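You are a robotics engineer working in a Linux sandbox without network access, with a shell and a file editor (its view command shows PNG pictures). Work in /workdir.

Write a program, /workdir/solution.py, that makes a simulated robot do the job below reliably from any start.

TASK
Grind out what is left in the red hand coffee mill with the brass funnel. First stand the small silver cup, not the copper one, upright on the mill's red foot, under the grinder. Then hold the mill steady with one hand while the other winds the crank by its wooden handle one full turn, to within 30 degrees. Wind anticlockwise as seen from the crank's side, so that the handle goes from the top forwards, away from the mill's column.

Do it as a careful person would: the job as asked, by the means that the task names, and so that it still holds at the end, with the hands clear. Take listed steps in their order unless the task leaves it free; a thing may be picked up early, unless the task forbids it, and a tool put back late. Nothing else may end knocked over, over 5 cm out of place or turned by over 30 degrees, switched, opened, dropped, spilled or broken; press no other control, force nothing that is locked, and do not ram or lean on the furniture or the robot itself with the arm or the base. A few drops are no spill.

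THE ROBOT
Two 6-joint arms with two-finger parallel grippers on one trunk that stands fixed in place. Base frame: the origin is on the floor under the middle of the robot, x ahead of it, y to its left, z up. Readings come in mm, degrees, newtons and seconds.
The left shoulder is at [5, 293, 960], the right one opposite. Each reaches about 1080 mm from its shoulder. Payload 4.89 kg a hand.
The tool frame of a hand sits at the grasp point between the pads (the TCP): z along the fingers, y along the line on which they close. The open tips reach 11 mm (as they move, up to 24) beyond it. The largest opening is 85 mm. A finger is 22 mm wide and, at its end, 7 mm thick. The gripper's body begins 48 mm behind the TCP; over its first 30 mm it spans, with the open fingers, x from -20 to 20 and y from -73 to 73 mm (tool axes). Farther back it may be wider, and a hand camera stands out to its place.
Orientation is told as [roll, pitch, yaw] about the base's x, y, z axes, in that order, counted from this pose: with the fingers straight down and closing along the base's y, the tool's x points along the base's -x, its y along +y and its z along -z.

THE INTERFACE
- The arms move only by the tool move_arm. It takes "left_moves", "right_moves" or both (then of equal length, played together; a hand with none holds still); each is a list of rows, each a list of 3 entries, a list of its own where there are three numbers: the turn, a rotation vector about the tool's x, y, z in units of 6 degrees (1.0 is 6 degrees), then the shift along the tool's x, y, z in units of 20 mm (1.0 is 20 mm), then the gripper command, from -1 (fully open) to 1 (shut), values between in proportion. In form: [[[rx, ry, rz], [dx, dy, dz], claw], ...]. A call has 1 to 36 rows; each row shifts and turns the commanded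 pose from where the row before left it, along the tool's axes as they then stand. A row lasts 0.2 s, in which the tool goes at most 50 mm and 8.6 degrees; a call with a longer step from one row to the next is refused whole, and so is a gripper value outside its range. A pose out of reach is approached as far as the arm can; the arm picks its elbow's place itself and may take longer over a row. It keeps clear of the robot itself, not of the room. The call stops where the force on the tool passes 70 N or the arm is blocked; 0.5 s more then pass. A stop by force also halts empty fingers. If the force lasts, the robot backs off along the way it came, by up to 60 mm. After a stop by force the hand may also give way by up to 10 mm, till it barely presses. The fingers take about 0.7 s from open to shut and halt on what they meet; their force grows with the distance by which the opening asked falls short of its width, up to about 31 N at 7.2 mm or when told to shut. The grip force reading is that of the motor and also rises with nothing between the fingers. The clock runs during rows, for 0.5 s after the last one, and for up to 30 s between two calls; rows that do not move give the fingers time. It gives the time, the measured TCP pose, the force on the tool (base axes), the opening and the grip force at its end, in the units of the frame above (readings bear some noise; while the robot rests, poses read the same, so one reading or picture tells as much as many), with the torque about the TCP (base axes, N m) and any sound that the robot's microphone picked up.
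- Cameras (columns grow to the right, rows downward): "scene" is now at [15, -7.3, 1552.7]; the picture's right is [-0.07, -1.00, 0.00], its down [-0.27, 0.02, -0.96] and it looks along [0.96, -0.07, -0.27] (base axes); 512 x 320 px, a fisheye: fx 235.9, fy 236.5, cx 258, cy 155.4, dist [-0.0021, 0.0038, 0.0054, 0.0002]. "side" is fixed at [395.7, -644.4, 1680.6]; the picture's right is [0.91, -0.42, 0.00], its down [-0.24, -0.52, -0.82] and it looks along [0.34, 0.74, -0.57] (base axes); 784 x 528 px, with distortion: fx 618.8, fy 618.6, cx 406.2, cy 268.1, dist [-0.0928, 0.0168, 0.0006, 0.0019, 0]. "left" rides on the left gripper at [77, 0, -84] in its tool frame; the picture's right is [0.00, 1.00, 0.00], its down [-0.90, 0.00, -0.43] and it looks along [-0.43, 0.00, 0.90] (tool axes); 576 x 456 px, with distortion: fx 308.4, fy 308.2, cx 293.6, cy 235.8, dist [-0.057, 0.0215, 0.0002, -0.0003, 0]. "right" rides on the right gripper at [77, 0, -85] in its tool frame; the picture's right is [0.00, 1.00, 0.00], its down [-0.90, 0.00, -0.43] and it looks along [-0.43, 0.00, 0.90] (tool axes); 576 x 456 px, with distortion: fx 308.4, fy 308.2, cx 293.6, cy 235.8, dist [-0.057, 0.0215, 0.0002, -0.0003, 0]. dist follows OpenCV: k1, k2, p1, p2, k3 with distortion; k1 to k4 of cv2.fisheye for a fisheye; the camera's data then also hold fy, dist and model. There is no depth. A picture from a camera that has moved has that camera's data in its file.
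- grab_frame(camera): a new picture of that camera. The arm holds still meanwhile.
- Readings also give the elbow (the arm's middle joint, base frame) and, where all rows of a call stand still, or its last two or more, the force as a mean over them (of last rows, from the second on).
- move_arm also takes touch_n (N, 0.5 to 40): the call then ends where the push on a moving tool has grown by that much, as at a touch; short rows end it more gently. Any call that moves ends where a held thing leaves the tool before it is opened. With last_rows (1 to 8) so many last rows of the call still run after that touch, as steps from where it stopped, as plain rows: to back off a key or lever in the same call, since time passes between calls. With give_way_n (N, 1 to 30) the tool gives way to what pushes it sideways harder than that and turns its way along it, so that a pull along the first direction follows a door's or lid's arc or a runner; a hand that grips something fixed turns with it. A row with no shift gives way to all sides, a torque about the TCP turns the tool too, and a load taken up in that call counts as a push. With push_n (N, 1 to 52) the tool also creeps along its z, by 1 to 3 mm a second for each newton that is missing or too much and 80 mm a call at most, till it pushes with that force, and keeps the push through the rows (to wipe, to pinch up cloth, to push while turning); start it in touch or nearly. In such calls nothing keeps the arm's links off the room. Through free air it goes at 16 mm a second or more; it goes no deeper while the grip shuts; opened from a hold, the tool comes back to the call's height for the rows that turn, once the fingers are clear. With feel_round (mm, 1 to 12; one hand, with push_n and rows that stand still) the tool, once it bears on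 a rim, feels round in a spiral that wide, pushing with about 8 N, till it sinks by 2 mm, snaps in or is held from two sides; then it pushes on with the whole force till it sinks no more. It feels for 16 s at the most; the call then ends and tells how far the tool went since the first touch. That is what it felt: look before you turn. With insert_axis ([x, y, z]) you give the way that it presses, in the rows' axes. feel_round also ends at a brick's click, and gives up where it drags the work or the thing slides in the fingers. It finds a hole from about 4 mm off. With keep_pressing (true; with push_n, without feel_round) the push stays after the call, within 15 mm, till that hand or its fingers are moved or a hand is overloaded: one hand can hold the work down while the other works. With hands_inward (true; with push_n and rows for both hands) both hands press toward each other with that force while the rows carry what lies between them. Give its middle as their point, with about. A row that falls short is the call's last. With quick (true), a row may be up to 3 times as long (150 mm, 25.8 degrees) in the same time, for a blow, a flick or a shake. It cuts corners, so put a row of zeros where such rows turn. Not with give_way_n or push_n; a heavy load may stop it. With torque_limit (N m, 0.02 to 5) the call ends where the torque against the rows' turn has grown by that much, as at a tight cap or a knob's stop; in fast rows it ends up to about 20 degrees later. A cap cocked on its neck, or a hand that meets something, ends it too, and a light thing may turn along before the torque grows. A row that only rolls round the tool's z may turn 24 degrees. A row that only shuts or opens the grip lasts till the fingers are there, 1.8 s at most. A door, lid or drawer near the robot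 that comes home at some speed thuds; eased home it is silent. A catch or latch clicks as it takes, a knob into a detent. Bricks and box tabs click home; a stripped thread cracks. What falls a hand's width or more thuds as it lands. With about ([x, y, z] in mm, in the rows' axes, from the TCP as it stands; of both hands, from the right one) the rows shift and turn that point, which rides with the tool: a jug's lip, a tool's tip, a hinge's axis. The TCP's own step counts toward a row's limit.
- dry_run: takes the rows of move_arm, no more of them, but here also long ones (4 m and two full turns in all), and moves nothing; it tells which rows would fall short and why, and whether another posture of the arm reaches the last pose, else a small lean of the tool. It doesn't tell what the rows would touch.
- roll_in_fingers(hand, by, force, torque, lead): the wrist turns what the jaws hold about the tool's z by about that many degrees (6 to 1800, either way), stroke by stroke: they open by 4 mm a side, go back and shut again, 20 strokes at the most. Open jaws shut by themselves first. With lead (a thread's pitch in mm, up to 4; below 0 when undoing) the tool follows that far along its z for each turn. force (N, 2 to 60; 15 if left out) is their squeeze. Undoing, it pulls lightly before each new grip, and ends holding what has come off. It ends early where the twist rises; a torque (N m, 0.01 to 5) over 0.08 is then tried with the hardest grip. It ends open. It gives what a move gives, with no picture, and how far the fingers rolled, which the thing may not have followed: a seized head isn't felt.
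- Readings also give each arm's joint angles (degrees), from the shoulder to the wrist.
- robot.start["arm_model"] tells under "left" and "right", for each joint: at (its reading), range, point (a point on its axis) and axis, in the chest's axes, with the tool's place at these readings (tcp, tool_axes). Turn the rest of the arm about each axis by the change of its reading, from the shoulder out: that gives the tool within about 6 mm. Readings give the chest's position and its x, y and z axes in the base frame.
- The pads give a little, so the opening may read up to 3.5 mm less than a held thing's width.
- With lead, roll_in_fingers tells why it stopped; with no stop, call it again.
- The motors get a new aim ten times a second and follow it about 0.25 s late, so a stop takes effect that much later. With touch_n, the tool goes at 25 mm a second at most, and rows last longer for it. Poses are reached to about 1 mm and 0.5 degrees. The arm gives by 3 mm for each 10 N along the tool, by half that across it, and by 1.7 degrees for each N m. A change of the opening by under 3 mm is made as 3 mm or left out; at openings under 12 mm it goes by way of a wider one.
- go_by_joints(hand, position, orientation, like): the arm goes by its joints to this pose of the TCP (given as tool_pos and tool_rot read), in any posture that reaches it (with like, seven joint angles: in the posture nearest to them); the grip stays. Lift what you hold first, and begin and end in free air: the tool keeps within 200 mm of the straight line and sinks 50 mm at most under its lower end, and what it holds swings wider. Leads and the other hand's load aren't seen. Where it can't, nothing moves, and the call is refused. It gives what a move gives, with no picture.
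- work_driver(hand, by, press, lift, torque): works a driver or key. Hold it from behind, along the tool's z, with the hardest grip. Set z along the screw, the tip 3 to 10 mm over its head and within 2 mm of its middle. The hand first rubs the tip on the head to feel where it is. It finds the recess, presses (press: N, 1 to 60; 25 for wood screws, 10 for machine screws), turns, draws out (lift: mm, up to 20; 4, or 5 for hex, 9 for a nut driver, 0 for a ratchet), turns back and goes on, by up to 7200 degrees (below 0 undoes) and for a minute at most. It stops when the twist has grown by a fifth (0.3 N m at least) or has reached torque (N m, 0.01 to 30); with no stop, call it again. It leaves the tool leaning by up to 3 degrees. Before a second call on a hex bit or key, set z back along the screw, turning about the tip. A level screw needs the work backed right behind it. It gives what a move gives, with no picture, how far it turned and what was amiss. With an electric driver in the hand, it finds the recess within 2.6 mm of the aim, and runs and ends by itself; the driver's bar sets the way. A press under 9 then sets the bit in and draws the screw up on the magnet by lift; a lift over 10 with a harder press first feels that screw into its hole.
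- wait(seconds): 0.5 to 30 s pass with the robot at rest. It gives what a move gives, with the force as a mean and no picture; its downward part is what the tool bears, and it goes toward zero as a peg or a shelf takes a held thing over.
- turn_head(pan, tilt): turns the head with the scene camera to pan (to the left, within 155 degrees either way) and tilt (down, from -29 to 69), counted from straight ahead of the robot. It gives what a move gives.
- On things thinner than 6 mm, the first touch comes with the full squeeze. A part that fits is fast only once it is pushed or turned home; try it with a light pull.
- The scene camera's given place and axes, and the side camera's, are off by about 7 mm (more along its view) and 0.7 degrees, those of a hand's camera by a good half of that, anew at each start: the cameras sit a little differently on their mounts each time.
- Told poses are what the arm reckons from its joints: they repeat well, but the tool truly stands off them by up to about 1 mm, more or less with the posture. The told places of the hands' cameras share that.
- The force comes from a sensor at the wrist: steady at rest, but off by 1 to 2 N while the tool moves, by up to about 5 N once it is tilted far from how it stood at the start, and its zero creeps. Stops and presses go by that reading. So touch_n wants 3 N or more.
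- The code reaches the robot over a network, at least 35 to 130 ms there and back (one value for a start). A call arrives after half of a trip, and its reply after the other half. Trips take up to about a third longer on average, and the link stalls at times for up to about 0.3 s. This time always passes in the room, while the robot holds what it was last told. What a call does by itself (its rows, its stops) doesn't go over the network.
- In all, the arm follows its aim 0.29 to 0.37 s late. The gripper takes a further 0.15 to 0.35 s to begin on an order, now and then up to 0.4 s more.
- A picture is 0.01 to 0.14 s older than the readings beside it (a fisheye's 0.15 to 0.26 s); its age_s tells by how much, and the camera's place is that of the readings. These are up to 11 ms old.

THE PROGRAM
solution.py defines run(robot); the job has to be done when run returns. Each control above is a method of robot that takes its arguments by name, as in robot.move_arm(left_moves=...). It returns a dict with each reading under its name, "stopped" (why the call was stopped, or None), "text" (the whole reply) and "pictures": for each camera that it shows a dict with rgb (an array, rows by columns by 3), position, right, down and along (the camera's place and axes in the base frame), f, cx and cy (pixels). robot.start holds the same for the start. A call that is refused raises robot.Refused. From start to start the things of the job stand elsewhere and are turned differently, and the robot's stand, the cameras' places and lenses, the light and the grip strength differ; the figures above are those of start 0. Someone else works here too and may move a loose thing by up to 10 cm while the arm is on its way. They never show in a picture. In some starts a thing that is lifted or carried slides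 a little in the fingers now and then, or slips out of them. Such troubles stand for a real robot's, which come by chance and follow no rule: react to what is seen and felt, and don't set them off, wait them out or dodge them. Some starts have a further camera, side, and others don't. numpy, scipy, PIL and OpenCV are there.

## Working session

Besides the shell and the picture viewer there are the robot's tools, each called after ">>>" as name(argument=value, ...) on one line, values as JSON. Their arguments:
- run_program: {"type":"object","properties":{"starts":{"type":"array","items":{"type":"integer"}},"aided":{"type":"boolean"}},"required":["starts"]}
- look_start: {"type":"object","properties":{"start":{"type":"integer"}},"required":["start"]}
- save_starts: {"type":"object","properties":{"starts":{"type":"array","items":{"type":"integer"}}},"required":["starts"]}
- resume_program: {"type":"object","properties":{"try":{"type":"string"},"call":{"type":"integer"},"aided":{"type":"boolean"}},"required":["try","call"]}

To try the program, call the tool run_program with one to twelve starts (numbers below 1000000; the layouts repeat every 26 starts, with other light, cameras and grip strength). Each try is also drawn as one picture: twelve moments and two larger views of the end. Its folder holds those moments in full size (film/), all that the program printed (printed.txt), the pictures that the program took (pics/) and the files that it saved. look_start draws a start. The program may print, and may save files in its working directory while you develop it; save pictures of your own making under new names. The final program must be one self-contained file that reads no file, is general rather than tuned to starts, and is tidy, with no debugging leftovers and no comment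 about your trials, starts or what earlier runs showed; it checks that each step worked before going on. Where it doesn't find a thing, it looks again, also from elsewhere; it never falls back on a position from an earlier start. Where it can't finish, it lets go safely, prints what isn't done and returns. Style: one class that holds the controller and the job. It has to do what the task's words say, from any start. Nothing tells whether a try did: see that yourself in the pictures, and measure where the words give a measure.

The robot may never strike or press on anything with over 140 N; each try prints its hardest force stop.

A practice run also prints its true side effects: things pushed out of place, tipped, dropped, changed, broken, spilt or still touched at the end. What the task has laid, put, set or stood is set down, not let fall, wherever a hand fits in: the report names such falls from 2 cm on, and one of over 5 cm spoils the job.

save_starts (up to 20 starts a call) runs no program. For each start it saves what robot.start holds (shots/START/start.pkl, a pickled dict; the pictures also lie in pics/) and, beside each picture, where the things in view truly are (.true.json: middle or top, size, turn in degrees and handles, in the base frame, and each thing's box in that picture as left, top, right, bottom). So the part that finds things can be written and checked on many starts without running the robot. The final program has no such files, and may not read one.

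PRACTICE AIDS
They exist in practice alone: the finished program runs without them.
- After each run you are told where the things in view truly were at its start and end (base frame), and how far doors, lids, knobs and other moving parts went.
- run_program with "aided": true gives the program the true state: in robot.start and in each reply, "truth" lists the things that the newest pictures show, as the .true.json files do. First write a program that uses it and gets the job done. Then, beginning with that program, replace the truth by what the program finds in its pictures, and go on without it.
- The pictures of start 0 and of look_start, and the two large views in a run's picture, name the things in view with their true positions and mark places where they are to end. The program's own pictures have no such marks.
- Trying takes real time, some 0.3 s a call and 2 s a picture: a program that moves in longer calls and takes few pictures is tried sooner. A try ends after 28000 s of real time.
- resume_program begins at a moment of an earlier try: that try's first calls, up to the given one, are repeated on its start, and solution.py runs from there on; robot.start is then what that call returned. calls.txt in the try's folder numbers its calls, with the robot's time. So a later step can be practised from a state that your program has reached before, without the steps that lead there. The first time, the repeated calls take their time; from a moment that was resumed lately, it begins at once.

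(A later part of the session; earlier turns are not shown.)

```bash
cd /workdir; cat src/4_see.py src/5_plans.py
```

```text
    def counter_plane(self, cell):
        depth, aside = np.meshgrid(*(np.arange(a, b, cell) for a, b in zip(MAP_FROM[:2], MAP_TO[:2])), indexing="ij")
        return self.off_counter(np.stack([depth, aside, 0 * depth], -1))

    def camera_posture(self, hand, lens, target, roll):
        """Joint angles that put a hand's camera at a place, with a target in the clear part of its picture."""
        sight = target - lens
        axes = pointing(bearing(sight), np.degrees(np.arctan2(-sight[..., 2], length(sight[..., :2]))), roll)
        axes = axes @ turn("y", 12.0)
        return inverse(hand, lens - axes @ LENS_PLACE, axes)

    def find_counter(self, view):
        """Set up the worktop's frame at its edge before the mill, from a head picture; returns the mill's rough place."""
        spot = spot_mill(view)
        edge = spot is not None and spot_edge(view, spot)
        if not edge:
            return None
        inward, distance = edge
        self.counter_axes = turn("z", inward)
        self.corner = spot + (distance - spot @ heading(inward)) * heading(inward)
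        return spot

    def look_round(self):
        """Turn the head until it finds the mill on the worktop; returns its rough place."""
        for pan in (None, 0, -50, 50, -95):
            if pan is not None:
                self.park(*HANDS)
                self.now = self.robot.turn_head(pan=pan, tilt=35)
            spot = self.find_counter(self.look("scene"))
            if spot is not None:
                self.now = self.robot.turn_head(pan=float(bearing(spot)), tilt=35)
                return spot
        raise Trouble("the mill is not in sight")

    def viewpoints(self):
        """For each picture of a survey: the hand to take it, places for its lens, best first, its aim and its roll."""
        points = []
        for hand, aside, (aim_depth, aim_aside), roll, high in SURVEY:
            lenses = [(-back, aside * share, 480 + 50 * high)
                      for share in (self.spread, 1, 0.8) for back in np.arange(160 - 90 * high, 260, 30)]
            points.append((hand, lenses, (aim_depth, aim_aside * self.spread, 0), roll))
        if self.mill is not None:
            spot = self.on_counter(self.spot())
            for hand, aside in zip(HANDS, (150, -150)):
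                lenses = [(-back, spot[1] + aside, height) for height in (260, 330) for back in (170, 210, 250)]
                points.append((hand, lenses, spot, 0))
        return points

    def survey(self):
        """Pictures of the worktop round the mill from many places before its edge."""
        views, stations = [], {hand: [] for hand in HANDS}
        for wanted, lenses, aim, roll in self.viewpoints():
            options = [(hand, self.camera_posture(hand, self.off_counter(lens), self.off_counter(aim), roll))
                       for hand in (wanted, OTHER[wanted]) for lens in lenses]
            for hand, joints in options:
                if self.slack(hand, joints, other=(PARKED, OPEN)) > 10:
                    stations[hand].append(joints)
                    break
        self.park(*HANDS)
        views.append(self.look("scene"))
        for hand in HANDS:
            for joints in stations[hand]:
                self.travel(hand, joints)
                views.append(self.look(hand))
            self.park(hand)
        return views

    def calibrate(self, views):
        """Measure the cameras' mounting errors and the worktop's hue; returns the corrected views."""
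        for reach in (16, 5):
            errors = mounting_errors(views, self.counter_plane(2.0)[50:], reach)
            if errors is None:
                raise Trouble("the worktop's pattern could not be matched between pictures")
            self.mounts.update(errors)
            views = [remounted(view, self.mounts[view["camera"]]) for view in views]
        self.find_counter(views[0])
        spots = self.counter_plane(20.0)[7:25]
        shown = [(view["camera"], sample(hues(view), project(view, spots))[sample(view["seen"], project(view, spots)) > 0.9])
                 for view in views]
        for camera in self.mounts:
            self.stone[camera] = np.median(np.vstack([hue for name, hue in shown if name == camera or camera not in errors]), 0)
        self.settle_edge(views[1:])
        return views

    def settle_edge(self, views):
        """Move the worktop's frame to its edge, just before the line at which the stone's pattern begins."""
        bare = np.any(bare_worktop(views, self.counter_plane(2.0)[:130], self.stone), 0)
        columns = np.flatnonzero(bare.any(0))
        if len(columns) > 150:
            slope, depth = stats.siegelslopes(MAP_FROM[0] + 2 * bare.argmax(0)[columns], MAP_FROM[1] + 2 * columns)
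            self.corner = self.corner + (depth - 10) * self.counter_axes[:, 0]
            self.counter_axes = self.counter_axes @ turn("z", -np.degrees(slope))

    def map_clutter(self, views, bares):
        """Map what else stands on the worktop: the space that no sight of bare stone or of the mill's red crosses.

        A thing with a small footprint is taken to be neither tall nor to overhang it by much.
        """
        ground, heights = self.counter_plane(CELL), np.arange(0, MAP_TO[2], CELL)
        flat, spots = self.on_counter(ground)[..., :2], ground[:, :, None] + heights[:, None] * UP
        mills = [self.mill] if self.home is None else [self.mill, self.home]
        free = np.any([mill_distance(self.in_mill(spots, mill), self.crank) < 30 for mill in mills], 0)
        if self.cup is not None:
            free |= self.cup_distance(spots) < 25
        free[flat[..., 0] < 30] = free[..., heights > TALLEST] = True
        for view, bare in zip(views, bares):
            lens, bare = self.on_counter(view["position"]), bare.astype(np.float32)
            for level, height in enumerate(heights[heights < lens[2] - 40]):
                hits = lens[:2] + (flat - lens[:2]) * lens[2] / (lens[2] - height)
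                free[..., level] |= sample(bare, ((hits - MAP_FROM[:2]) / 2)[..., ::-1]) > 0.5
            red = (hues(view)[..., 0] > 0.6) * silhouette(view, mill_solids(self.mill, self.crank)[:4]) * view["seen"]
            nearer = length((spots - view["position"])[..., :2]) < length((self.mill - view["position"])[:2])
            free[nearer] |= sample(red, project(view, spots[nearer])) > 0.9
        footprints = grow(~grow(free[..., 0], 1), 1)
        stoutness, possible = ndimage.distance_transform_edt(footprints), np.zeros_like(free)
        for radius in range(1, 7):
            possible |= grow(stoutness >= radius, radius + min(radius, 3))[..., None] & (heights < 8 * CELL * radius)
        labels, _ = ndimage.label(~free & possible)
        standing = np.isin(labels, labels[..., 0][footprints]) & (labels > 0)
        self.clutter = (ndimage.distance_transform_edt(~standing) * CELL - CELL / 2).astype(np.float32)

    def take_stock(self):
        """Survey the worktop: where the mill, its crank and the cup are, and what else stands about."""
        near = self.look_round() if self.mill is None else self.mill
        views = self.survey()
        if not self.stone:
            views = self.calibrate(views)
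        mill, fit = fit_mill(views, search_mill(views, near, 120), self.crank)
        if fit < 0.45:
            raise Trouble("the mill's outline was not recognised")
        self.mill = mill
        crank = find_crank(views, mill, self.stone, self.crank)
        self.note('seen', mill, fit, crank)
        if crank is not None and abs(crank - self.crank) > 8:
            self.crank = crank
        bares = bare_worktop(views[1:], self.counter_plane(2.0), self.stone)
        self.cup = self.find_cup(views, np.any(bares, 0))
        self.map_clutter(views[1:], bares)

    def find_cup(self, views, bare):
        """Where the silver cup stands: on the mill's foot, or on the worktop with bare stone round it; or None."""
        ground = self.counter_plane(2.0)
        solids = mill_solids(self.mill, self.crank)
        views = [without(view, solids[1 if self.in_mill(view["position"])[1] > COLUMN_Y else 2:]) for view in views]
        from_mill = mill_distance(self.in_mill(ground), None)
        radius = length(np.stack(np.meshgrid(*[np.arange(-64, 65, 2.0)] * 2), -1))
        halo = (radius > 46) & (radius < 64)
        open_ground = bare | (self.on_counter(ground)[..., 0] < 40) | (from_mill < 10)
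        alone = ramp(cv2.filter2D(open_ground.astype(np.float32), -1, halo / halo.sum()), 0.25, 0.6)
        on_foot = rim_scores(views[1:], ground + (FOOT_TOP + RIM_HEIGHT) * UP, self.stone) * (from_mill < -5)
        on_worktop = rim_scores(views, ground + RIM_HEIGHT * UP, self.stone) * alone * (from_mill > -5)
        self.note('on foot', on_foot.max(), 'on worktop', on_worktop.max())
        if on_foot.max() > 0.13 + 0.3 * max(on_worktop.max() - 0.3, 0):
            return best_point(ground, on_foot) + FOOT_TOP * UP
        return best_point(ground, on_worktop) if on_worktop.max() > 0.3 else None

    def look_for_cup(self, hand):
        """Make sure with a hand's camera that the cup stands where it should, and correct its place sideways."""
        self.grip(hand, OPEN)
        view, span = self.look(hand), np.arange(-170, 171, 2.0)
        plane = level_grid(span, span) * [1, 1, 0] + self.cup + RIM_HEIGHT * UP
        scores, off = rim_scores([view], plane, self.stone), length((plane - self.cup)[..., :2])
        self.note('cup', scores[off < 16].max(), scores[off < 115].max(), best_point(plane, scores * (off < 16)) - self.cup)
        if scores[off < 16].max() < max(0.2, 0.8 * scores[off < (70 if self.cup_on_foot() else 115)].max()):
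            raise Trouble("the cup is not where it should be")
        across = heading(bearing(self.cup - view["position"]) + 90)
        self.cup = self.cup + (best_point(plane, scores * (off < 16)) - self.cup) @ across * across

    def look_for_mill(self, hand):
        """Make sure with a hand's camera and the head's that the mill stands where it did."""
        pose, fit = fit_mill([halved(self.look(hand)), self.look("scene")], self.mill, self.crank, self.cup)
        self.note('mill', (pose - self.mill).round(1), round(fit, 2))
        if fit < self.least_fit or length((pose - self.mill) * [1, 1, 2]) > 16:
            self.least_fit *= 0.8
            raise Trouble("the mill is not where it was")

    # ---- Planning

    def from_mill(self, place, axes, mill=None):
        """A tool pose given in the mill's frame, in the base frame."""
        mill = self.mill if mill is None else mill
        return placed(place, mill), turn("z", mill[..., 2]) @ axes

    def line_slack(self, hand, places, axes, width, **options):
        """The least slack on straight lines through places (the last axis but one), for any array of tool axes."""
        shares = np.array([0, 0.33, 0.67, 1])[:, None, None]
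        points = places[..., None, :-1, :] + shares * np.diff(places, axis=-2)[..., None, :, :]
        joints = inverse(hand, points, axes[..., None, None, :, :])
        return self.slack(hand, joints, width, **options).min((-1, -2))

    def wariness(self, hand, axes):
        """An extra cost for pointing a hand as it pointed when something went wrong."""
        return sum(12 * (axes[:, 2] @ along > 0.93) for name, along in self.mishaps if name == hand)

    def cup_grip(self, cup, azimuth, pitch):
        """The tool's pose when it holds a cup whose base is at a place."""
        return cup + 36 * UP - 3 * heading(azimuth), pointing(azimuth, pitch)

    def cup_way(self, cup, azimuth, pitch):
        """Where the tool looks at a cup, is low before it and grips it."""
        place, axes = self.cup_grip(cup, azimuth, pitch)
        ahead = heading(azimuth)
        return np.stack([place - 65 * ahead + 70 * UP, place - 45 * ahead, place], -2), axes

    def push_way(self, cup, azimuth, pitch):
        """Where the fingertips start and end to push the cup from a place on the foot to under the spout."""
        reach = 31.5 + 22 * np.cos(np.radians(pitch)) + 9 * np.sin(np.radians(pitch))
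        behind, height = reach * heading(azimuth), (25 + 22 * np.sin(np.radians(pitch))) * UP
        ends = np.broadcast_arrays(cup - behind - 22 * heading(azimuth), self.spot() - behind)
        return np.stack(ends, -2) + height, pointing(azimuth, pitch)

    def spot(self):
        """Where the cup is to stand."""
        return placed(FOOT_TOP * UP, self.mill)

    def carried(self, states):
        """Where the cup's base is at states (x, y, azimuth) of its way: just over the worktop or the mill's foot."""
        ground = states * [1, 1, 0] + WORKTOP * UP
        near_foot = 1 - ramp(mill_distance(self.in_mill(ground), 0.0), 50, 80)
        return ground + (CARRY + FOOT_TOP * near_foot[:, None]) * UP

    def carry_slack(self, hand, states, pitch):
        """The slack of the arm and of the cup in it, which is never to be off the worktop."""
        cups = self.carried(states)
        joints = inverse(hand, *self.cup_grip(cups, states[:, 2], pitch))
        wall = cups[:, None] + upright([(ring(CUP_RADIUS, 10), 25), (ring(CUP_RADIUS, 10), CUP_HEIGHT)])
        gaps = np.minimum(self.room_distance(wall), mill_distance(self.in_mill(wall), self.crank)).min(1) - 6
        inside = self.on_counter(cups)[:, 0] - 20
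        return np.minimum.reduce([self.slack(hand, joints, 77, other=(PARKED, OPEN), cup=False), gaps, inside])

    def cup_plans(self):
        """Ways to bring the cup onto the foot, best first: hand, pitch, the two azimuths and where it is set down."""
        azimuths, shared, plans = np.arange(-180.0, 180, 10), dict(other=(PARKED, OPEN), cup=False), []
        for hand, pitch in itertools.product(HANDS, (29.0, 36.0, 45.0, 55.0, 65.0)):
            picks = self.line_slack(hand, *self.cup_way(self.cup, azimuths, pitch), OPEN, **shared)
            tolls = [self.wariness(hand, pointing(azimuth, pitch)) for azimuth in azimuths]
            for short in (0.0, 36.0, 46.0, 56.0):
                stands = self.spot() - short * heading(azimuths)
                sets = np.minimum.reduce([
                    self.line_slack(hand, *self.cup_way(stands, azimuths, pitch), OPEN, **shared),
                    self.line_slack(hand, *self.push_way(stands, azimuths, pitch), PUSH_OPENING, **shared),
                    self.carry_slack(hand, np.column_stack([stands[:, :2], azimuths]), pitch)])
                for i, j in itertools.product(np.flatnonzero(picks > 0), np.flatnonzero(sets > 0)):
                    cost = (200 / (picks[i] + 6) + 200 / (sets[j] + 6) + abs(wrap(azimuths[i] - azimuths[j])) / 20
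                            + abs(pitch - 45) / 5 + short / 5 + tolls[i] + tolls[j])
                    plans.append((cost, hand, pitch, azimuths[i], azimuths[j], stands[j]))
        return [plan[1:] for plan in sorted(plans, key=lambda plan: plan[0])]

    def carry_route(self, hand, pitch, pick, put, stand):
        start, goal = np.array([*self.cup[:2], pick]), np.array([*stand[:2], pick + wrap(put - pick)])
        way = route(start, goal, lambda states: self.carry_slack(hand, states, pitch), np.array([1, 1, 3.0]), 110)
        if way is None:
            return None
        return np.vstack([between(a, b, int(length(b - a) / 5) + 2)[:-1] for a, b in zip(way, way[1:])] + [goal])

    def plan_cup(self):
        plans = self.cup_plans()
        for plan in plans[:3] + plans[3::max(1, len(plans) // 12)]:
            if self.carry_route(*plan) is not None:
                return plan
        return None

    def plan_push(self):
        """A hand and its way to push the cup from a place on the foot to under the spout; or None."""
        options = []
        for hand, pitch in itertools.product(HANDS, (29.0, 36.0, 45.0, 55.0, 65.0)):
            way, axes = self.push_way(self.cup, bearing(self.spot() - self.cup), pitch)
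            slack = self.line_slack(hand, way, axes, PUSH_OPENING, other=(PARKED, OPEN), cup=False)
            if slack > -1:
                merit = min(slack, 8) - abs(pitch - 45) / 5 - length(self.pose(hand)[0] - way[0]) / 200
                options.append((merit, hand, way, axes))
        return max(options, key=lambda option: option[0])[1:] if options else None

    def hold_options(self, hand, mill):
        """The holds that a hand can take on the mill and keep while the crank goes round, best first and all unlike."""
        options = []
        all_holds = holds()
        for opening, width in {hold[2:4] for hold in all_holds}:
            alike = [hold for hold in all_holds if hold[2:4] == (opening, width)]
            places, axes = self.from_mill(*(np.array([hold[i] for hold in alike]) for i in (0, 1)), mill)
            joints = inverse(hand, places, axes)
            way = np.stack([places - DRAW_BACK * axes[..., 2], places], -2)
            shared = dict(other=False, mill=mill, cup=False)
            slack = np.minimum(self.line_slack(hand, way, axes, opening, **shared),
                               self.slack(hand, joints, width, crank=None, touch=True, **shared))
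            for i in np.flatnonzero(slack > 0):
                options.append((alike[i][4] + 100 / (slack[i] + 5) + self.wariness(hand, axes[i]), alike[i], joints[i]))
        chosen = []
        for option in sorted(options, key=lambda option: option[0]):
            if all(length(option[2] - other[2]) > 0.5 for other in chosen):
                chosen.append(option)
        return chosen[:16]

    def winding_grid(self, hand, mill):
        """Every grip on the handle at every notch that the crank has still to pass: joints and slack of the arm."""
        wound = np.linspace(self.crank, 360, max(int(np.ceil((360 - self.crank) / NOTCH)), 1) + 1)
        states = np.stack(np.meshgrid(wound, np.arange(0, 360, NOTCH), np.arange(-90, 91, NOTCH), indexing="ij"), -1)
        states[..., 1] += states[..., 0] - self.crank
        places, axes = self.from_mill(*handle_grip(*np.moveaxis(states, -1, 0)), mill)
        joints = inverse(hand, places, axes)
        able = ((joints > JOINT_LOW) & (joints < JOINT_HIGH)).all(-1)
        slack = np.full((3, *able.shape), -1.0)
        shared = dict(other=False, crank=states[able][:, 0], mill=mill, cup=False)
        slack[0][able] = self.slack(hand, joints[able], HANDLE_WIDTH, handle=False, **shared)
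        slack[1][able] = self.slack(hand, joints[able], REGRIP, handle=False, **shared)
        drawn_back = inverse(hand, places[able] - DRAW_BACK * axes[able][..., 2], axes[able])
        slack[2][able] = self.slack(hand, drawn_back, REGRIP, **shared)
        return states, joints, slack

    def plan_winding(self, hand, grid, holder):
        """The cheapest strokes and regrips that wind the crank past the other arm: their cost and the steps.

        Each step is (kind, state), of kind 0 with the handle gripped, 1 with the fingers open round it, 2 clear of it.
        """
        states, joints, slack = grid
        useful = slack[0] > 0
        gaps = np.full(useful.shape, -1.0)
        gaps[useful] = ball_gap(*arm_balls(hand, joints[useful], REGRIP), *arm_balls(OTHER[hand], *holder)) - 22
        slack = np.minimum(slack, gaps)
        tolls = np.where(slack > 0, 8 / (np.maximum(slack, 0) + 4), np.inf)
        nodes = np.arange(slack.size).reshape(slack.shape)
        hubs = slack.size + np.indices(useful.shape)[0]
        friction = 0.4 * np.sin(np.radians(states[..., 1] - states[..., 0])) ** 2 + abs(states[..., 2]) / 90
        links = [(nodes[0], nodes[1], 2 + tolls[0] + tolls[1]), (nodes[1], nodes[0], 2 + tolls[0] + tolls[1]),
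                 (nodes[1], hubs, 8 + tolls[1] + tolls[2]), (hubs, nodes[1], 8 + tolls[1] + tolls[2])]
        for kind, axis, shift in ((0, 0, 1), (1, 1, 1), (1, 1, -1), (1, 2, 1), (1, 2, -1)):
            after = [np.roll(array, -shift, axis) for array in (nodes[kind], tolls[kind], joints, states)]
            cost = tolls[kind] + after[1] + (0.3 if kind else friction)
            cost[(abs(after[2] - joints).max(-1) > 0.7) | (after[3][..., 0] < states[..., 0])] = np.inf
            links.append((nodes[kind], after[0], cost))
        start, end, cost = (np.concatenate([link[i].ravel() for link in links]) for i in range(3))
        usable, count = np.isfinite(cost), slack.size + len(states)
        graph = sparse.csr_matrix((cost[usable], (start[usable], end[usable])), (count, count))
        costs, before = csgraph.dijkstra(graph, indices=slack.size, return_predecessors=True)
        steps, node = [], count - 1
        while node >= 0:
            kind, index = divmod(node, useful.size)
            steps.insert(0, (kind, states.reshape(-1, 3)[index]) if kind < 2 else (2, None))
            node = before[node]
        return costs[-1], steps

    def plan_grinding(self, mill):
        """The best pair of a hold and a winding, as (cost, holding hand, hold, steps), or None."""
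        best = None
        for holder in HANDS:
            options = self.hold_options(holder, mill)
            grid = options and self.winding_grid(OTHER[holder], mill)
            for cost, hold, joints in options:
                if best is None or cost + 40 < best[0]:
                    effort, steps = self.plan_winding(OTHER[holder], grid, (joints, hold[3]))
                    if cost + effort < (np.inf if best is None else best[0]):
                        best = cost + effort, holder, hold, steps
        return best

    def footing(self, mills):
        """How far behind the worktop's edge the mill's weight stands."""
        return self.on_counter(lengthwise(mills, MASS_Y))[..., 0]

    def mill_slack(self, mills):
        """By how much the mill clears the things round it in each of some poses."""
        bounds = placed(np.vstack([MILL_BOUNDS, cranked(HANDLE[::5], self.crank)]), mills[:, None])
        return self.room_distance(bounds).min(1) - 14

    def drag_slack(self, hand, grip, least_footing, mills):
        joints = inverse(hand, *self.from_mill(*grip[:2], mills))
        arm = self.slack(hand, joints, grip[3], other=(PARKED, OPEN), mill=mills[:, None], touch=True, cup=False)
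        return np.minimum.reduce([arm, self.mill_slack(mills), self.footing(mills) - least_footing])

    def plan_drag(self, goal):
        """The cost, hand, grip and the mill's poses of a way to drag it to a goal; or None."""
        ends = np.array([self.mill, [*goal[:2], self.mill[2] + wrap(goal[2] - self.mill[2])]])
        least_footing = min(60, *self.footing(ends)) - 3
        plans = []
        for hand, grip in itertools.product(HANDS, drag_grips()):
            place, axes, opening, _, pivot, cost = grip
            way, shared = np.array([place - DRAW_BACK * axes[:, 2], place]), dict(other=(PARKED, OPEN), cup=False)
            room = min(self.line_slack(hand, *self.from_mill(way, axes, end), opening, mill=end, **shared) for end in ends)
            if room < -10:
                continue
            mills = drag_route(ends, pivot, functools.partial(self.drag_slack, hand, grip, least_footing))
            if mills is not None:
                cost += length(np.diff([self.mill, *mills], axis=0) * DRAG_WEIGHTS).sum() / 5 + 30 * max(-room, 0)
                plans.append((cost + self.wariness(hand, self.from_mill(place, axes)[1]), hand, grip, mills))
        return min(plans, key=lambda plan: plan[0], default=None)

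    def rough_room(self, winder, mills):
        """For many poses of the mill, the room that the winding hand has at worst, if the other one reaches a hold."""
        def reached(hand, places, axes, poses):
            joints = inverse(hand, *self.from_mill(places, axes, poses))
            return joints, ((joints > JOINT_LOW) & (joints < JOINT_HIGH)).all(-1)

        places, axes = (np.array([hold[i] for hold in holds()[::3]]) for i in (0, 1))
        room = np.where(reached(OTHER[winder], places, axes, mills[:, None])[1].sum(1) > 3, 40.0, -1.0)
        rolls, tilts = np.meshgrid(np.arange(0, 360, 30.0), [-60, -30, -15, 0, 15, 30, 60])
        for wound in (0, 270, 180, 90):
            poses = mills[room > 0]
            joints, able = reached(winder, *handle_grip(wound, rolls.ravel(), tilts.ravel()), poses[:, None])
            slack = np.full(able.shape, -1.0)
            slack[able] = self.slack(winder, joints[able], REGRIP, other=False, crank=wound, handle=False, cup=False,
                                     mill=poses[np.nonzero(able)[0], None])
            room[room > 0] = np.minimum(room[room > 0], np.sort(slack, 1)[:, -4:].mean(1))
        return room

    def plan_workplace(self, footings, notch):
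        """A drag to a place nearby where the hands can grind, with one of some footings; or None."""
        spots = np.stack(np.meshgrid(footings, np.arange(-150, 451, 25.0), 0), -1).reshape(-1, 3)
        spots = self.off_counter(spots) * [1, 1, 0]
        mills = (spots[:, None] + (self.mill[2] + np.arange(-72, 73, notch))[:, None] * UP).reshape(-1, 3)
        mills = lengthwise(mills, -MASS_Y)
        mills = mills[self.mill_slack(mills) > 0]
        room = np.maximum(*(self.rough_room(winder, mills) for winder in HANDS))
        mills, room = mills[room > 0], room[room > 0]
        shifts = mills - self.mill
        tolls = (length(shifts * DRAG_WEIGHTS) + abs(shifts @ heading(self.mill[2]))) / 8 + 2500 / self.footing(mills)
        goals = []
        for i in np.argsort(tolls + 800 / (room + 3))[:30]:
            grinding = self.plan_grinding(mills[i])
            if grinding is not None:
                goals.append((grinding[0] + tolls[i], i))
        for c, i in sorted(goals):
            drag = self.plan_drag(mills[i])
            self.note(self.on_counter(mills[i])[:2].round(), wrap(mills[i][2] - self.mill[2]).round(), round(c - tolls[i]), round(tolls[i]), drag and round(drag[0]))
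            if drag is not None:
                return drag
        return None
```

```bash
cd /workdir; cat src/2_plan.py dev/d2.py dev/ed.py dev/sum.sh dev/lg.sh; sh dev/lg.sh 027_start62 220 | head -150
```

```text
def between(start, end, count):
    return start + np.linspace(0, 1, count)[:, None] * (end - start)


def shortest_way(nodes, costs, slack, weights, wanted):
    """The cheapest chain of nodes from the first to the second that keeps slack(states) as wanted, or None.

    Near an end that has less slack itself, less is enough.
    """
    ends, checked = np.minimum(slack(nodes[:2]), wanted), set()
    for _ in range(300):
        reach, before = csgraph.dijkstra(costs, indices=1, return_predecessors=True)
        if np.isinf(reach[0]):
            break
        way = [0]
        while way[-1] != 1:
            way.append(before[way[-1]])
        for a, b in zip(way, way[1:]):
            if (a, b) in checked:
                continue
            states = between(nodes[a], nodes[b], int(costs[a, b] / 12))
            from_ends = length((states[:, None] - nodes[:2]) * weights)
            if (slack(states) < np.minimum(wanted, (ends - 2 + 0.1 * from_ends).min(1))).any():
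                costs[a, b] = costs[b, a] = np.inf
                break
            checked.add((a, b))
        else:
            return nodes[way]
    return None


def route(start, goal, slack, weights, spread):
    """The corners of a short way between two states, with as much slack as can be had; or None.

    The weights turn a state's change into mm; the way round is sought within about spread mm.
    """
    random = np.random.default_rng(0)
    for wanted, count in ((25, 150), (8, 250), (0, 400)):
        scatter = random.normal(size=(count, len(start))) * random.uniform(0.1, 1, (count, 1)) * spread / weights
        nodes = between(start, goal, count) + scatter
        nodes = np.vstack([start, goal, nodes[slack(nodes) > wanted]])
        way = shortest_way(nodes, length((nodes[:, None] - nodes) * weights) + 60, slack, weights, wanted)
        if way is not None:
            return way
    return None


def lengthwise(poses, distance):
    """Poses (x, y, yaw) of the mill, shifted along its y."""
    return poses + distance * heading(poses[..., 2] + 90)


def drag_route(ends, pivot, slack):
    """The mill's poses on a way along which it follows a hand as a cart does: it runs and pivots, but hardly skids."""
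    ends = lengthwise(ends, pivot)
    xs, ys, yaws = (np.arange(low - spare, high + spare + 1, step)
                    for low, high, spare, step in zip(ends.min(0), ends.max(0), (105, 105, 45), (35, 35, 15)))
    spots, yaws = [*ends[:, :2], *itertools.product(xs, ys)], [*yaws, *ends[:, 2]]
    nodes = np.array([(*spot, yaw) for spot in spots for yaw in yaws])
    nodes = np.vstack([ends, nodes[slack(lengthwise(nodes, -pivot)) > 0]])
    steps = nodes[:, None] - nodes
    spans, skids = length(steps * DRAG_WEIGHTS), abs((steps * heading(nodes[:, 2])).sum(-1))
    skids = np.maximum(skids, skids.T)
    costs = np.where(skids < 0.3 * spans, spans + skids + 60, np.inf)
    way = shortest_way(nodes, costs, lambda states: slack(lengthwise(states, -pivot)), DRAG_WEIGHTS, 0)
    if way is None:
        return None
    return lengthwise(np.vstack([between(start, end, 9)[1:] for start, end in zip(way, way[1:])]), -pivot)


def drag_grips():
    """Grips so low that the mill slides without tipping: (place, axes, opening before, width, y of its pivot, cost)."""
    found = []
    for pitch, roll in itertools.product((12.0, 22.0, 32.0), (0, 180)):
        found += [((0, COLUMN_Y - 3, 95), pointing(-90, pitch + 12, roll), OPEN, 60, -65, 80),
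                  ((17, COLUMN_Y, 100), pointing(180, pitch, roll), 54, 36, -65, 0),
                  ((-17, COLUMN_Y, 100), pointing(0, pitch, roll), 54, 36, -65, 0),
                  ((0, -24, 142), pointing(90, pitch, roll), OPEN, 70, 140, 0)]
    return [(np.array(place, float), *rest) for place, *rest in found]


def holds():
    """Ways to hold the mill, as (place, axes, opening before, width when held, cost) in its frame."""
    found = []
    for pitch in np.arange(15.0, 81, 10):
        for height in (110, 140, 168):
            found.append(((0, COLUMN_Y + 3, height), pointing(-90, pitch), OPEN, 60, 0))
        found.append(((-8, COLUMN_Y, 120), pointing(0, pitch), 56, 36, 0))
    for round_rim, pitch, side in itertools.product(np.arange(0.0, 360, 15), (45, 55, 65, 78, 90), (1, -1)):
        axes = pointing(round_rim + 90 * side, pitch)
        found.append((FUNNEL_WALL * heading(round_rim) + (FUNNEL_TOP - 10) * UP - 9 * axes[:, 2], axes, 34, 6, 8))
    return [(np.array(place, float), axes @ turn("z", roll), *rest) for place, axes, *rest in found for roll in (0, 180)]


def handle_grip(wound, roll, tilt):
    """The tool's pose on the handle, in the mill's frame: rolled about the handle and tilted away from its line."""
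    axes = turn("x", roll) @ pointing(180.0, tilt)
    middle = (turn("x", wound) @ [HANDLE_GRIP, 0, THROW]) + AXLE * UP
    return middle - 6 * axes[..., 2], axes

import pickle, time, traceback
def tell(plan):
    if plan is None: return 'NONE'
    c,h,hold,steps=plan; z=hold[1][:,2]
    t=f"{c:.0f} {h} hold {hold[0].round()} az{bearing(z):.0f} p{np.degrees(np.arcsin(-z[2])):.0f} w{hold[3]} |"
    for k,g in itertools.groupby(steps,key=lambda s:s[0]):
        g=list(g)
        if k==0: t+=f" {g[0][1][0]:.0f}-{g[-1][1][0]:.0f}(psi{wrap(g[0][1][1]-g[0][1][0]):.0f} b{g[0][1][2]:.0f})"
        if k==2: t+=' *'
    return t
class Dev(MillJob):
    log = None
    def __init__(self, robot):
        np.set_printoptions(suppress=True, linewidth=200, precision=1)
        super().__init__(robot); self.log = open('log.txt', 'w'); self.kept = []; self.maps = []
    def note(self, *a):
        print('%.1f' % self.now['time'], *[tell(x) if isinstance(x, tuple) and len(x) == 4 and isinstance(x[1], str) and isinstance(x[3], list) else x for x in a], file=self.log, flush=True)
    def state(self, what, hand):
        n = self.now
        self.note('   ', what, hand, self.pose(hand)[0], 'F', self.force(hand), 'T', n[hand + '_torque'], 'w', n[hand + '_width'], n[hand + '_grasp_force'], '| F', self.force(OTHER[hand]), 'w', n[OTHER[hand] + '_width'], (n['stopped'] or '')[:90], self.truth())
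    def truth(self):
        T = {t['name']: t for t in self.now.get('truth') or []}; out = ''
        if 'grounds cup' in T: t = T['grounds cup']; out += f" CUP {t['centre']} {t['yaw']} {t['tilt']}"
        if 'coffee mill' in T: t = T['coffee mill']; out += f" MILL {t['centre']} {t['yaw']} {t['tilt']}"
        if 'coffee mill crank' in T: out += f" CR {T['coffee mill crank']['now']}"
        return out
    def move(self, hand, poses, *a, **k):
        poses = list(poses); r = super().move(hand, poses, *a, **k)
        if k.get('step') != 45 or not r: self.state('move err %s' % (self.pose(hand)[0] - poses[-1][0]), hand)
        return r
    def grip(self, hand, opening):
        r = super().grip(hand, opening); self.state('grip %.0f' % opening, hand); return r
    def look(self, camera):
        v = super().look(camera); self.note('look', len(self.kept), camera)
        self.kept.append(dict(v, seen=(v['seen'] * 255).astype(np.uint8), mill=self.mill, cup=self.cup, crank=self.crank)); return v
    def map_clutter(self, *a):
        super().map_clutter(*a); self.maps.append((self.corner, self.counter_axes, self.clutter.astype(np.float16), self.mill, self.cup)); self.note('stock', self.mill, self.cup, self.crank, self.corner, bearing(self.counter_axes[:, 0]))
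    def save(self):
        pickle.dump(dict(views=self.kept, **{k: getattr(self, k) for k in ('corner', 'counter_axes', 'clutter', 'mill', 'cup', 'mounts', 'stone', 'crank', 'maps')}), open('state.pkl', 'wb'))
for _n in 'take_stock fetch_cup push_cup grind approach release stroke park plan_cup drag_mill'.split():
    def _w(f):
        def g(self, *a, **k):
            (f.__name__ in ('park', 'release')) or self.note('>', f.__name__, *[x for x in a if isinstance(x, str)]); r = f(self, *a, **k)
            if f.__name__.startswith('plan'): self.note(r)
            return r
        return g
    if hasattr(MillJob, _n): setattr(Dev, _n, _w(getattr(MillJob, _n)))
def run(robot):
    job = Dev(robot)
    try: job.work()
    except Exception: job.note(traceback.format_exc()); print(traceback.format_exc()[-300:])
    job.note('end'); job.save()
def edit(p,pairs):
    p='/workdir/src/'+p if '/' not in p else p
    s=open(p).read()
    for a,b in pairs:
        if isinstance(a,tuple):
            i=s.index(a[0]); j=s.index(a[1],i) if a[1] else len(s); s=s[:i]+b+s[j:]
        else:
            assert s.count(a)==1,(p,a,s.count(a)); s=s.replace(a,b)
    open(p,'w').write(s)
for d in runs/$1*; do echo "== $d"; grep -v '^[0-9.]*  \|look\|> ' $d/log.txt | sed -E 's/np.float(32|64)//g; s/array//g; s/ +/ /g' | cut -c1-${2:-170}; done
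sed -E 's/np.float(32|64)//g; s/array//g; s/ +/ /g; s/\| F \[[^]]*\] w [0-9.]*//' runs/$1/log.txt | grep -v ' look ' | cut -c1-${2:-210}
0.0 > take_stock
39.4 seen [ 800.8 -271.1 171.4] 0.861851332398317 0.0
39.4 on foot 0.006118266 on worktop 0.45886555
39.4 stock [ 800.8 -271.1 171.4] [1006.3 -26.2 915. ] 0.0 [ 690. -159.2 915. ] -45.21709519782485
39.4 > plan_cup
39.4 ('left', 36.0, (0.0), (-40.0), ([ 773.2, -248. , 929. ]))
39.4 > fetch_cup left
39.4 grip 85 left [ 384.3 368.5 1321.9] F [ 0.1 -0.2 0.5] T [0.03, 0.03, 0.04] w 85.1 0.0  
53.4 grip 85 left [ 935. -28.8 1019. ] F [-0.3 0.1 1.6] T [-0.01, 0.19, 0.08] w 85.1 0.1  
53.4 cup 0.4558309 0.4558309 [ 0.5 -0.1 61. ]
57.3 move err [ 0.9 0.2 -0.3] left [959.2 -26.1 950.7] F [-0.4 -0.1 1.6] T [0.0, 0.18, 0.1] w 85.1 0.1  
59.8 move err [-0.9 -0.3 -0.5] left [1002.4 -26.6 950.5] F [-0.7 0.1 1.4] T [-0.02, 0.13, 0.07] w 85.1 0.1  
61.1 grip 66 left [1002.3 -26.6 950.9] F [0. 0. 2.4] T [-0.02, 0.13, 0.08] w 76.0 22.7  
71.3 move err [92.3 88. -0.1] left [ 863.2 -158.1 975.9] F [-0.1 2.2 -0.3] T [0.07, 0.05, 0.04] w 75.6 22.2  stopped in row 7 (left hand): the force on the tool changed by as much as was asked; the c 
73.7 move err [ 0.8 0.2 17.5] left [ 864. -157.9 962.5] F [-0.2 1.2 -0.2] T [0.09, 0.05, 0.1] w 75.6 21.9  stopped in row 9 (left hand): the force on the tool changed by as much as was asked; the c 
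75.0 grip 85 left [ 863.8 -158.8 962.6] F [-0.7 0. 0.4] T [0.01, 0.01, 0.1] w 85.1 0.1  
78.4 move err [-1. -0.4 0.3] left [ 803.7 -131.6 1032.8] F [-0.4 0.2 0.2] T [0.0, 0.01, 0.06] w 85.1 0.1  
78.4 TROUBLE the cup slipped or caught on its way
78.4 > take_stock
123.1 seen [ 800.6 -271. 170.9] 0.7896039603960396 0.0
123.1 on foot 0.006640509 on worktop 0.62989944
123.1 stock [ 800.6 -271. 170.9] [ 867. -161.3 915. ] 0.0 [ 690. -159.2 915. ] -45.21709519782485
123.1 > plan_cup
123.1 ('left', 45.0, (-90.0), (-90.0), ([ 800.6, -235. , 929. ]))
123.1 > fetch_cup left
123.1 grip 85 left [ 384.9 367.2 1321. ] F [0.1 0.1 0.4] T [-0.02, 0.03, 0.02] w 85.1 0.1  
135.7 grip 85 left [ 865. -92.9 1016.7] F [-0.1 0.7 -1.7] T [-0.19, 0.01, 0.0] w 85.1 0.2  
135.7 cup 0.42158768 0.42158768 [ 2.3 -3.7 61. ]
139.3 move err [-0.2 0.5 0.2] left [ 869.1 -112.8 951.2] F [-0.5 0.4 -1.7] T [-0.18, -0.04, 0.05] w 85.1 0.0  
141.9 move err [ 0.7 -0.2 -0.3] left [ 870. -158.5 950.7] F [-0.1 0. -1.8] T [-0.15, 0.0, -0.01] w 85.1 0.0  
143.2 grip 66 left [ 869.6 -158.5 951.3] F [-0.1 -0.1 -0.3] T [-0.18, 0.13, -0.06] w 76.0 21.4  
145.7 move err [62.7 68.4 -0.7] left [ 863.3 -163.6 975.3] F [-0.1 0.2 -2.2] T [-0.15, 0.0, -0.02] w 75.6 22.7  stopped in row 6 (left hand): the force on the tool changed by as much as was asked; the c 
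147.7 move err [ 0.7 -0.6 24.1] left [ 864. -164.2 969.1] F [ 0.1 0.8 -0.6] T [-0.23, 0.03, -0.01] w 75.6 22.5  stopped in row 7 (left hand): the force on the tool changed by as much as was asked; the c 
149.1 grip 85 left [ 863.9 -164.2 969.1] F [-0.3 0.4 -1.5] T [-0.16, -0.02, 0.02] w 85.1 0.0  
152.4 move err [-0.8 0.3 0.1] left [ 863.3 -98.9 1039.2] F [ 0.1 0.4 -1.5] T [-0.18, 0.01, -0.03] w 85.1 0.0  
152.4 TROUBLE the cup slipped or caught on its way
152.4 > take_stock
198.5 seen [ 800.6 -270.9 170.8] 0.7966241251543845 0.0
198.5 on foot 0.005873711 on worktop 0.6208466
198.5 stock [ 800.6 -270.9 170.8] [ 861.5 -155.1 915. ] 0.0 [ 690. -159.2 915. ] -45.21709519782485
198.5 > plan_cup
198.5 ('left', 45.0, (-90.0), (-90.0), ([ 800.6, -234.9, 929. ]))
198.5 > fetch_cup left
198.5 grip 85 left [ 384.4 367.9 1321.3] F [-0.1 0.4 0.2] T [-0.06, -0.01, 0.0] w 85.1 0.2  
212.3 grip 85 left [ 860.2 -88.1 1019.5] F [-0.4 0.7 -1.7] T [-0.21, -0.03, 0.02] w 85.1 0.1  
212.3 cup 0.4218451 0.4218451 [ 1.8 2.2 61. ]
216.1 move err [-0.1 1.5 -0.3] left [ 863.2 -105.7 950.7] F [ 0.1 -0.1 -1.4] T [-0.11, 0.02, -0.05] w 85.1 0.1  
218.8 move err [-0.1 -0.3 0.1] left [ 863.2 -152.5 951.1] F [-0.1 0.7 -1.3] T [-0.17, 0.0, -0.02] w 85.1 0.0  
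220.3 grip 66 left [ 863.4 -152.5 951.2] F [-0.8 0. -1.8] T [-0.17, -0.04, 0.03] w 76.0 21.6  
223.0 move err [55.2 70.6 0.8] left [ 855.8 -161.3 976.8] F [ 0. -0.2 -2.3] T [-0.12, 0.0, -0.03] w 75.6 22.8  stopped in row 7 (left hand): the force on the tool changed by as much as was asked; the c 
225.2 move err [ 0.3 -0.1 21.6] left [ 856.1 -161.4 966.6] F [ 0.1 0.2 -1.5] T [-0.12, 0.01, -0.02] w 75.6 22.8  stopped in row 8 (left hand): the force on the tool changed by as much as was asked; the c 
226.5 grip 85 left [ 856.1 -161.5 966.6] F [-0.1 0.3 -1.6] T [-0.16, -0.01, -0.03] w 85.1 0.0  
229.9 move err [ 0.6 -0.7 -0.1] left [ 856.2 -97.1 1036.5] F [-0.3 0.4 -2.4] T [-0.24, -0.01, 0.0] w 85.1 0.1  
229.9 TROUBLE the cup slipped or caught on its way
229.9 > take_stock
277.5 seen [ 800.7 -270.9 170.9] 0.7813137494900041 0.0
277.5 on foot 0.0064078937 on worktop 0.6240929
277.5 stock [ 800.7 -270.9 170.9] [ 854.2 -154.8 915. ] 0.0 [ 690. -159.2 915. ] -45.21709519782485
277.5 > plan_cup
277.5 ('left', 45.0, (-90.0), (-90.0), ([ 800.7, -234.9, 929. ]))
277.5 > fetch_cup left
277.5 grip 85 left [ 384.6 367.9 1321.9] F [0.1 0.5 0.3] T [-0.07, 0.04, -0.02] w 85.1 0.0  
291.1 grip 85 left [ 854.9 -86. 1019.2] F [ 0.2 0.1 -1.7] T [-0.15, 0.04, -0.07] w 85.1 0.0  
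291.1 cup 0.42227563 0.42227563 [ 2.2 -1.2 61. ]
294.9 move err [-0.3 0.1 -0.7] left [ 856.2 -106.8 950.3] F [-0.4 0.7 -1.2] T [-0.15, -0.02, 0.0] w 85.1 0.0  
297.4 move err [-0.1 -0.3 0.1] left [ 856.4 -152.2 951.1] F [-0.1 0.7 -1.5] T [-0.2, 0.02, -0.03] w 85.1 0.1  
298.8 grip 66 left [ 856.5 -152.2 951.3] F [-0.4 0.3 -1.5] T [-0.2, -0.03, 0.0] w 75.6 21.8  
301.6 move err [46.8 67.9 1.4] left [ 847.5 -164. 977.4] F [-0.6 0.8 -0.6] T [-0.17, -0.01, -0.02] w 76.0 22.9  stopped in row 8 (left hand): the force on the tool changed by as much as was asked; the c 
302.9 move err [-0.2 0.2 32.3] left [ 847.3 -163.8 977.3] F [-0.4 0.5 -0.7] T [-0.24, -0.04, -0.01] w 76.0 22.9  stopped in row 3 (left hand): the force on the tool changed by as much as was asked; the c 
304.2 grip 85 left [ 847.3 -163.9 977.2] F [-0.2 0.2 -1.7] T [-0.17, -0.01, -0.02] w 84.7 0.0  
307.6 move err [ 0.8 0. -0.1] left [ 847.7 -98.8 1047.2] F [-0.4 0.2 -1.5] T [-0.14, -0.05, 0.0] w 84.7 0.0  
307.6 TROUBLE the cup slipped or caught on its way
307.6 > take_stock
352.7 seen [ 800.6 -270.9 170.8] 0.7888249794576828 0.0
352.7 on foot 0.0120849265 on worktop 0.6061682
352.7 stock [ 800.6 -270.9 170.8] [ 843.8 -155.3 915. ] 0.0 [ 690. -159.2 915. ] -45.21709519782485
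352.7 > plan_cup
352.7 ('left', 45.0, (-90.0), (-90.0), ([ 800.6, -234.9, 929. ]))
352.7 > fetch_cup left
352.7 grip 85 left [ 384.8 368. 1320.8] F [-0.2 0.2 0.2] T [-0.04, 0.0, -0.01] w 84.7 0.0  
366.0 grip 85 left [ 843.5 -86.4 1018.8] F [-0.4 0.2 -1.6] T [-0.16, -0.01, 0.0] w 84.7 0.1  
366.0 cup 0.40934792 0.40934792 [ 2. -2.3 61. ]
369.8 move err [-0.1 0.5 -0.1] left [ 845.8 -106.8 950.9] F [-0.7 0.7 -1.4] T [-0.18, -0.05, 0.03] w 84.7 0.0  
372.3 move err [-0.1 0.1 0.1] left [ 845.8 -152.2 951.1] F [-0.4 0.5 -1.4] T [-0.17, -0.02, -0.01] w 84.7 0.1  
373.7 grip 66 left [ 845.9 -152.1 950.9] F [-0.6 0.7 -1.7] T [-0.21, -0.07, 0.04] w 75.6 22.8  
379.2 move err [-0.1 -1.2 -0.2] left [ 800.5 -233.1 975.8] F [-0.4 0.6 -2.3] T [-0.19, -0.02, -0.01] w 74.5 25.4  
382.1 move err [ 0.1 0. 14.6] left [ 800.6 -233.1 959.6] F [-0.3 0.1 -2. ] T [-0.14, -0.02, -0.01] w 74.5 25.6  stopped in row 11 (left hand): the force on the tool changed by as much as was asked; the 
383.4 grip 85 left [ 800.6 -233.1 959.7] F [-0.2 0.3 -1.7] T [-0.19, 0.0, -0.02] w 85.1 0.1  
386.7 move err [-0. 0.7 1.3] left [ 801.5 -167.4 1030.9] F [-0.2 -0.1 -1.8] T [-0.13, -0.01, -0.02] w 85.1 0.2  
386.7 grip 85 left [ 801.5 -167.4 1030.9] F [-0.2 -0.1 -1.8] T [-0.13, -0.01, -0.02] w 85.1 0.2  
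386.7 cup 0.39058003 0.39058003 [-0.9 -3.9 61. ]
386.7 > push_cup left
388.8 grip 34 left [ 801.5 -167.4 1030.8] F [-0.4 -0.1 -2. ] T [-0.16, -0.03, 0.0] w 33.6 0.0  
395.4 move err [-0.4 0. -0.4] left [ 799.1 -217.5 969.2] F [-0.3 0.8 -1.2] T [-0.18, 0.0, -0.03] w 33.6 0.0  
395.4 grip 34 left [ 799.1 -217.5 969.2] F [-0.3 0.8 -1.2] T [-0.18, 0.0, -0.03] w 33.6 0.0  
397.3 move err [-0.2 -0.1 0.7] left [ 797.4 -159.7 969.7] F [ 0.3 -0.1 -1.6] T [-0.13, 0.05, -0.07] w 33.6 0.2  
399.1 grip 85 left [ 797.4 -159.8 969.7] F [ 0.2 -0.2 -1.9] T [-0.15, 0.03, -0.06] w 85.1 0.0  
400.4 grip 85 left [ 798. -157.6 1034.9] F [-0.2 0.3 -1.9] T [-0.2, -0.01, -0.01] w 85.1 0.0  
400.4 cup 0.40652323 0.40652323 [-0.7 -6.3 61. ]
400.4 > grind
400.4 107 right hold [ 2. -55. 274.] az180 p78 w6 | * 0-60(psi15 b45) 60-120(psi-60 b45) 120-210(psi-150 b60) 210-300(psi150 b60) 300-360(psi90 b60) *
406.9 > approach right
408.6 grip 34 right [ 385.9 -368.3 1320. ] F [-0.7 0.5 -0.9] T [-0.1, -0.12, -0.01] w 34.4 0.2  
414.2 mill [ 0.3 1.4 -0.3] 0.95
417.8 move err [-0. -0.6 -0.4] right [ 807.5 -216.9 1188.4] F [-0.7 1.1 -0.5] T [-0.19, -0.12, -0.03] w 34.4 0.0  
419.3 grip 0 right [ 807.8 -215.1 1188.4] F [ 0.6 5. -0.5] T [-0.72, -0.14, 0.13] w 4.8 24.5  
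420.2 move err [0. 0.2 0.1] right [ 807.8 -214.9 1188.5] F [0.8 1.8 0.2] T [-0.72, 0.13, 0.05] w 4.0 24.2  
420.2 > approach left
421.8 grip 56 left [ 386.8 370.4 1319.7] F [-0.5 0.3 0.5] T [-0.06, -0.04, -0.01] w 56.4 0.1  
427.9 mill [3.1 0.1 0. ] 0.87
431.5 move err [0.3 0.2 0.5] left [ 671.5 -248.7 1151.6] F [-0.8 1.1 0.1] T [-0.1, -0.04, -0.02] w 56.4 0.0  
431.5 grip 56 left [ 671.5 -248.7 1151.6] F [-0.8 1.1 0.1] T [-0.1, -0.04, -0.02] w 56.4 0.0  
431.5 > stroke left
433.0 grip 0 left [ 671.9 -248.6 1151.4] F [-0.5 0.4 0.1] T [-0.08, 0.04, 0.0] w 22.0 26.3  
434.4 move err [ 0.3 -0.3 0.7] left [ 674.8 -229.1 1148.8] F [ 2.7 -0.3 2. ] T [-0.07, -0.05, 0.06] w 22.0 26.5  
435.7 move err [-0.2 0.3 0.8] left [ 677.5 -209.7 1141. ] F [1.6 0.1 2.6] T [-0.06, -0.03, 0.29] w 22.0 26.5  
437.0 move err [-0.4 0.9 0.5] left [ 679.8 -192.9 1128.3] F [2.6 1.2 2.7] T [-0.11, 0.13, 0.17] w 22.0 26.8  
438.4 move err [-0.4 0.9 -0.1] left [ 681.6 -180.3 1111.5] F [3.6 0.3 2. ] T [-0.13, 0.13, 0.1] w 22.0 26.7  
440.3 grip 56 left [ 681.6 -180.1 1111.6] F [-0.2 -0.4 -0.6] T [-0.03, -0.03, 0.06] w 56.0 0.0  
444.1 move err [-0.5 -0.6 0.1] left [ 680.9 -186.5 1113.8] F [-0.5 0.2 1. ] T [-0.02, 0.09, 0.03] w 56.0 0.1  
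444.1 > stroke left
445.8 grip 0 left [ 681.1 -185.1 1114.2] F [0. 2.7 1.3] T [0.07, 0.14, 0.16] w 21.7 26.9  
446.8 move err [ 0. 0. -0.1] left [ 681.1 -185.1 1114.1] F [-0.9 1. 0.7] T [-0.06, 0.05, 0.07] w 21.7 26.6  
448.1 move err [-0.3 0.9 1.2] left [ 682.5 -176.5 1096.7] F [-0.8 2.1 2.9] T [-0.09, 0.08, 0.28] w 21.7 26.5  
449.4 move err [-0.2 0.5 0.4] left [ 683. -172.8 1076.2] F [ 0.3 -0.2 1.9] T [-0.13, -0.17, 0.13] w 21.7 26.2  
450.8 move err [-0.3 0.8 0.7] left [ 682.5 -173.9 1056.4] F [-2.3 -0.8 1.3] T [-0.1, 0.02, 0.26] w 21.7 26.6  
452.1 move err [0. 0.6 0.7] left [ 681.6 -180.5 1037.4] F [-0.8 -0.9 2.3] T [-0.16, 0.06, 0.07] w 21.7 26.6  
453.7 grip 56 left [ 681.5 -180.2 1036.4] F [-0.1 0.2 -0.3] T [-0.02, -0.01, 0.02] w 56.0 0.2  
458.6 move err [1. 0.4 0. ] left [ 683.2 -188.3 1039. ] F [-0.8 0.4 1.7] T [-0.15, 0.07, -0.04] w 56.0 0.1  
458.6 > stroke left
460.3 grip 0 left [ 683.2 -188. 1038.4] F [-2. 1.4 2.2] T [-0.11, 0.28, 0.31] w 21.7 26.7  
461.7 move err [ 0.8 0.3 -0.5] left [ 681.3 -198.9 1023.5] F [3.6 2.5 1.3] T [-0.11, 0.02, 0.02] w 21.7 27.3  
463.1 move err [ 0.2 -0.4 -0.3] left [ 678.9 -213.4 1011.7] F [3.5 0.2 0.1] T [-0.04, -0.24, 0.01] w 21.7 26.7  
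464.4 move err [ 0.2 -0.8 0. ] left [ 676.3 -230.4 1004.3] F [1.7 1.3 0.8] T [-0.09, -0.1, 0.22] w 21.7 26.3  
465.8 move err [0.1 0. 0.6] left [ 673.5 -247.5 1001.9] F [2.9 1.6 0.5] T [-0.15, -0.1, 0.27] w 21.7 26.6  
467.1 move err [0.3 0.2 0.5] left [ 670.8 -265.4 1003.8] F [3.5 2.3 0. ] T [-0.09, 0.17, 0.11] w 21.7 26.9  
468.5 move err [0.1 0.8 0.3] left [ 668. -281.8 1010.3] F [ 3.1 1.6 -0.2] T [-0.09, -0.01, 0.22] w 21.7 26.5  
470.0 grip 56 left [ 667.5 -282.8 1010.5] F [-0.3 0.5 -1.4] T [-0.15, -0.07, 0.01] w 56.0 0.1  
473.2 move err [-0.5 -0.3 -0. ] left [ 665.8 -287.5 1012.2] F [-0.1 0.3 0.5] T [-0.04, 0.04, 0.0] w 56.0 0.1  
473.2 > stroke left
474.7 grip 0 left [ 665.9 -287.5 1012.4] F [ 1. -0.6 0.4] T [-0.05, -0.14, 0.0] w 21.7 26.7  
476.1 move err [-0.4 -0.2 0.5] left [ 663.7 -301.4 1024.5] F [-3.3 0.9 -0.5] T [0.03, -0.14, 0.23] w 21.7 26.8  
477.5 move err [-0.1 0.2 0.3] left [ 662.1 -311.5 1039.4] F [-2.1 3. -0.9] T [-0.04, -0.03, 0.29] w 21.7 26.6  
478.9 move err [0.1 0.4 0.5] left [ 661.2 -317.5 1056.9] F [-2.1 4.3 -2.1] T [-0.09, -0.07, 0.34] w 21.7 27.1  
480.2 move err [ 0.1 0.3 -0.1] left [ 661. -319. 1074.7] F [ 0.5 1.3 -1.4] T [-0.01, -0.01, 0.22] w 21.7 27.0  
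481.5 move err [-0.1 0.1 0. ] left [ 661.3 -316. 1093. ] F [ 1.1 2.5 -1.8] T [0.1, 0.1, 0.02] w 21.7 27.4  
482.9 move err [-0.2 0.3 -0.1] left [ 662.4 -308.2 1109.6] F [ 1. 0.9 -2.3] T [0.0, 0.08, -0.05] w 21.7 26.5  
484.4 grip 56 left [ 661.9 -308.7 1110. ] F [ 0.2 -0.3 -1.3] T [-0.12, -0.05, -0.04] w 56.0 0.1  
487.6 move err [ 0.3 -0.2 -0.1] left [ 662.7 -312. 1113.9] F [-0.4 0.7 -0.8] T [-0.13, -0.08, 0.0] w 56.0 0.0  
487.6 > stroke left
```

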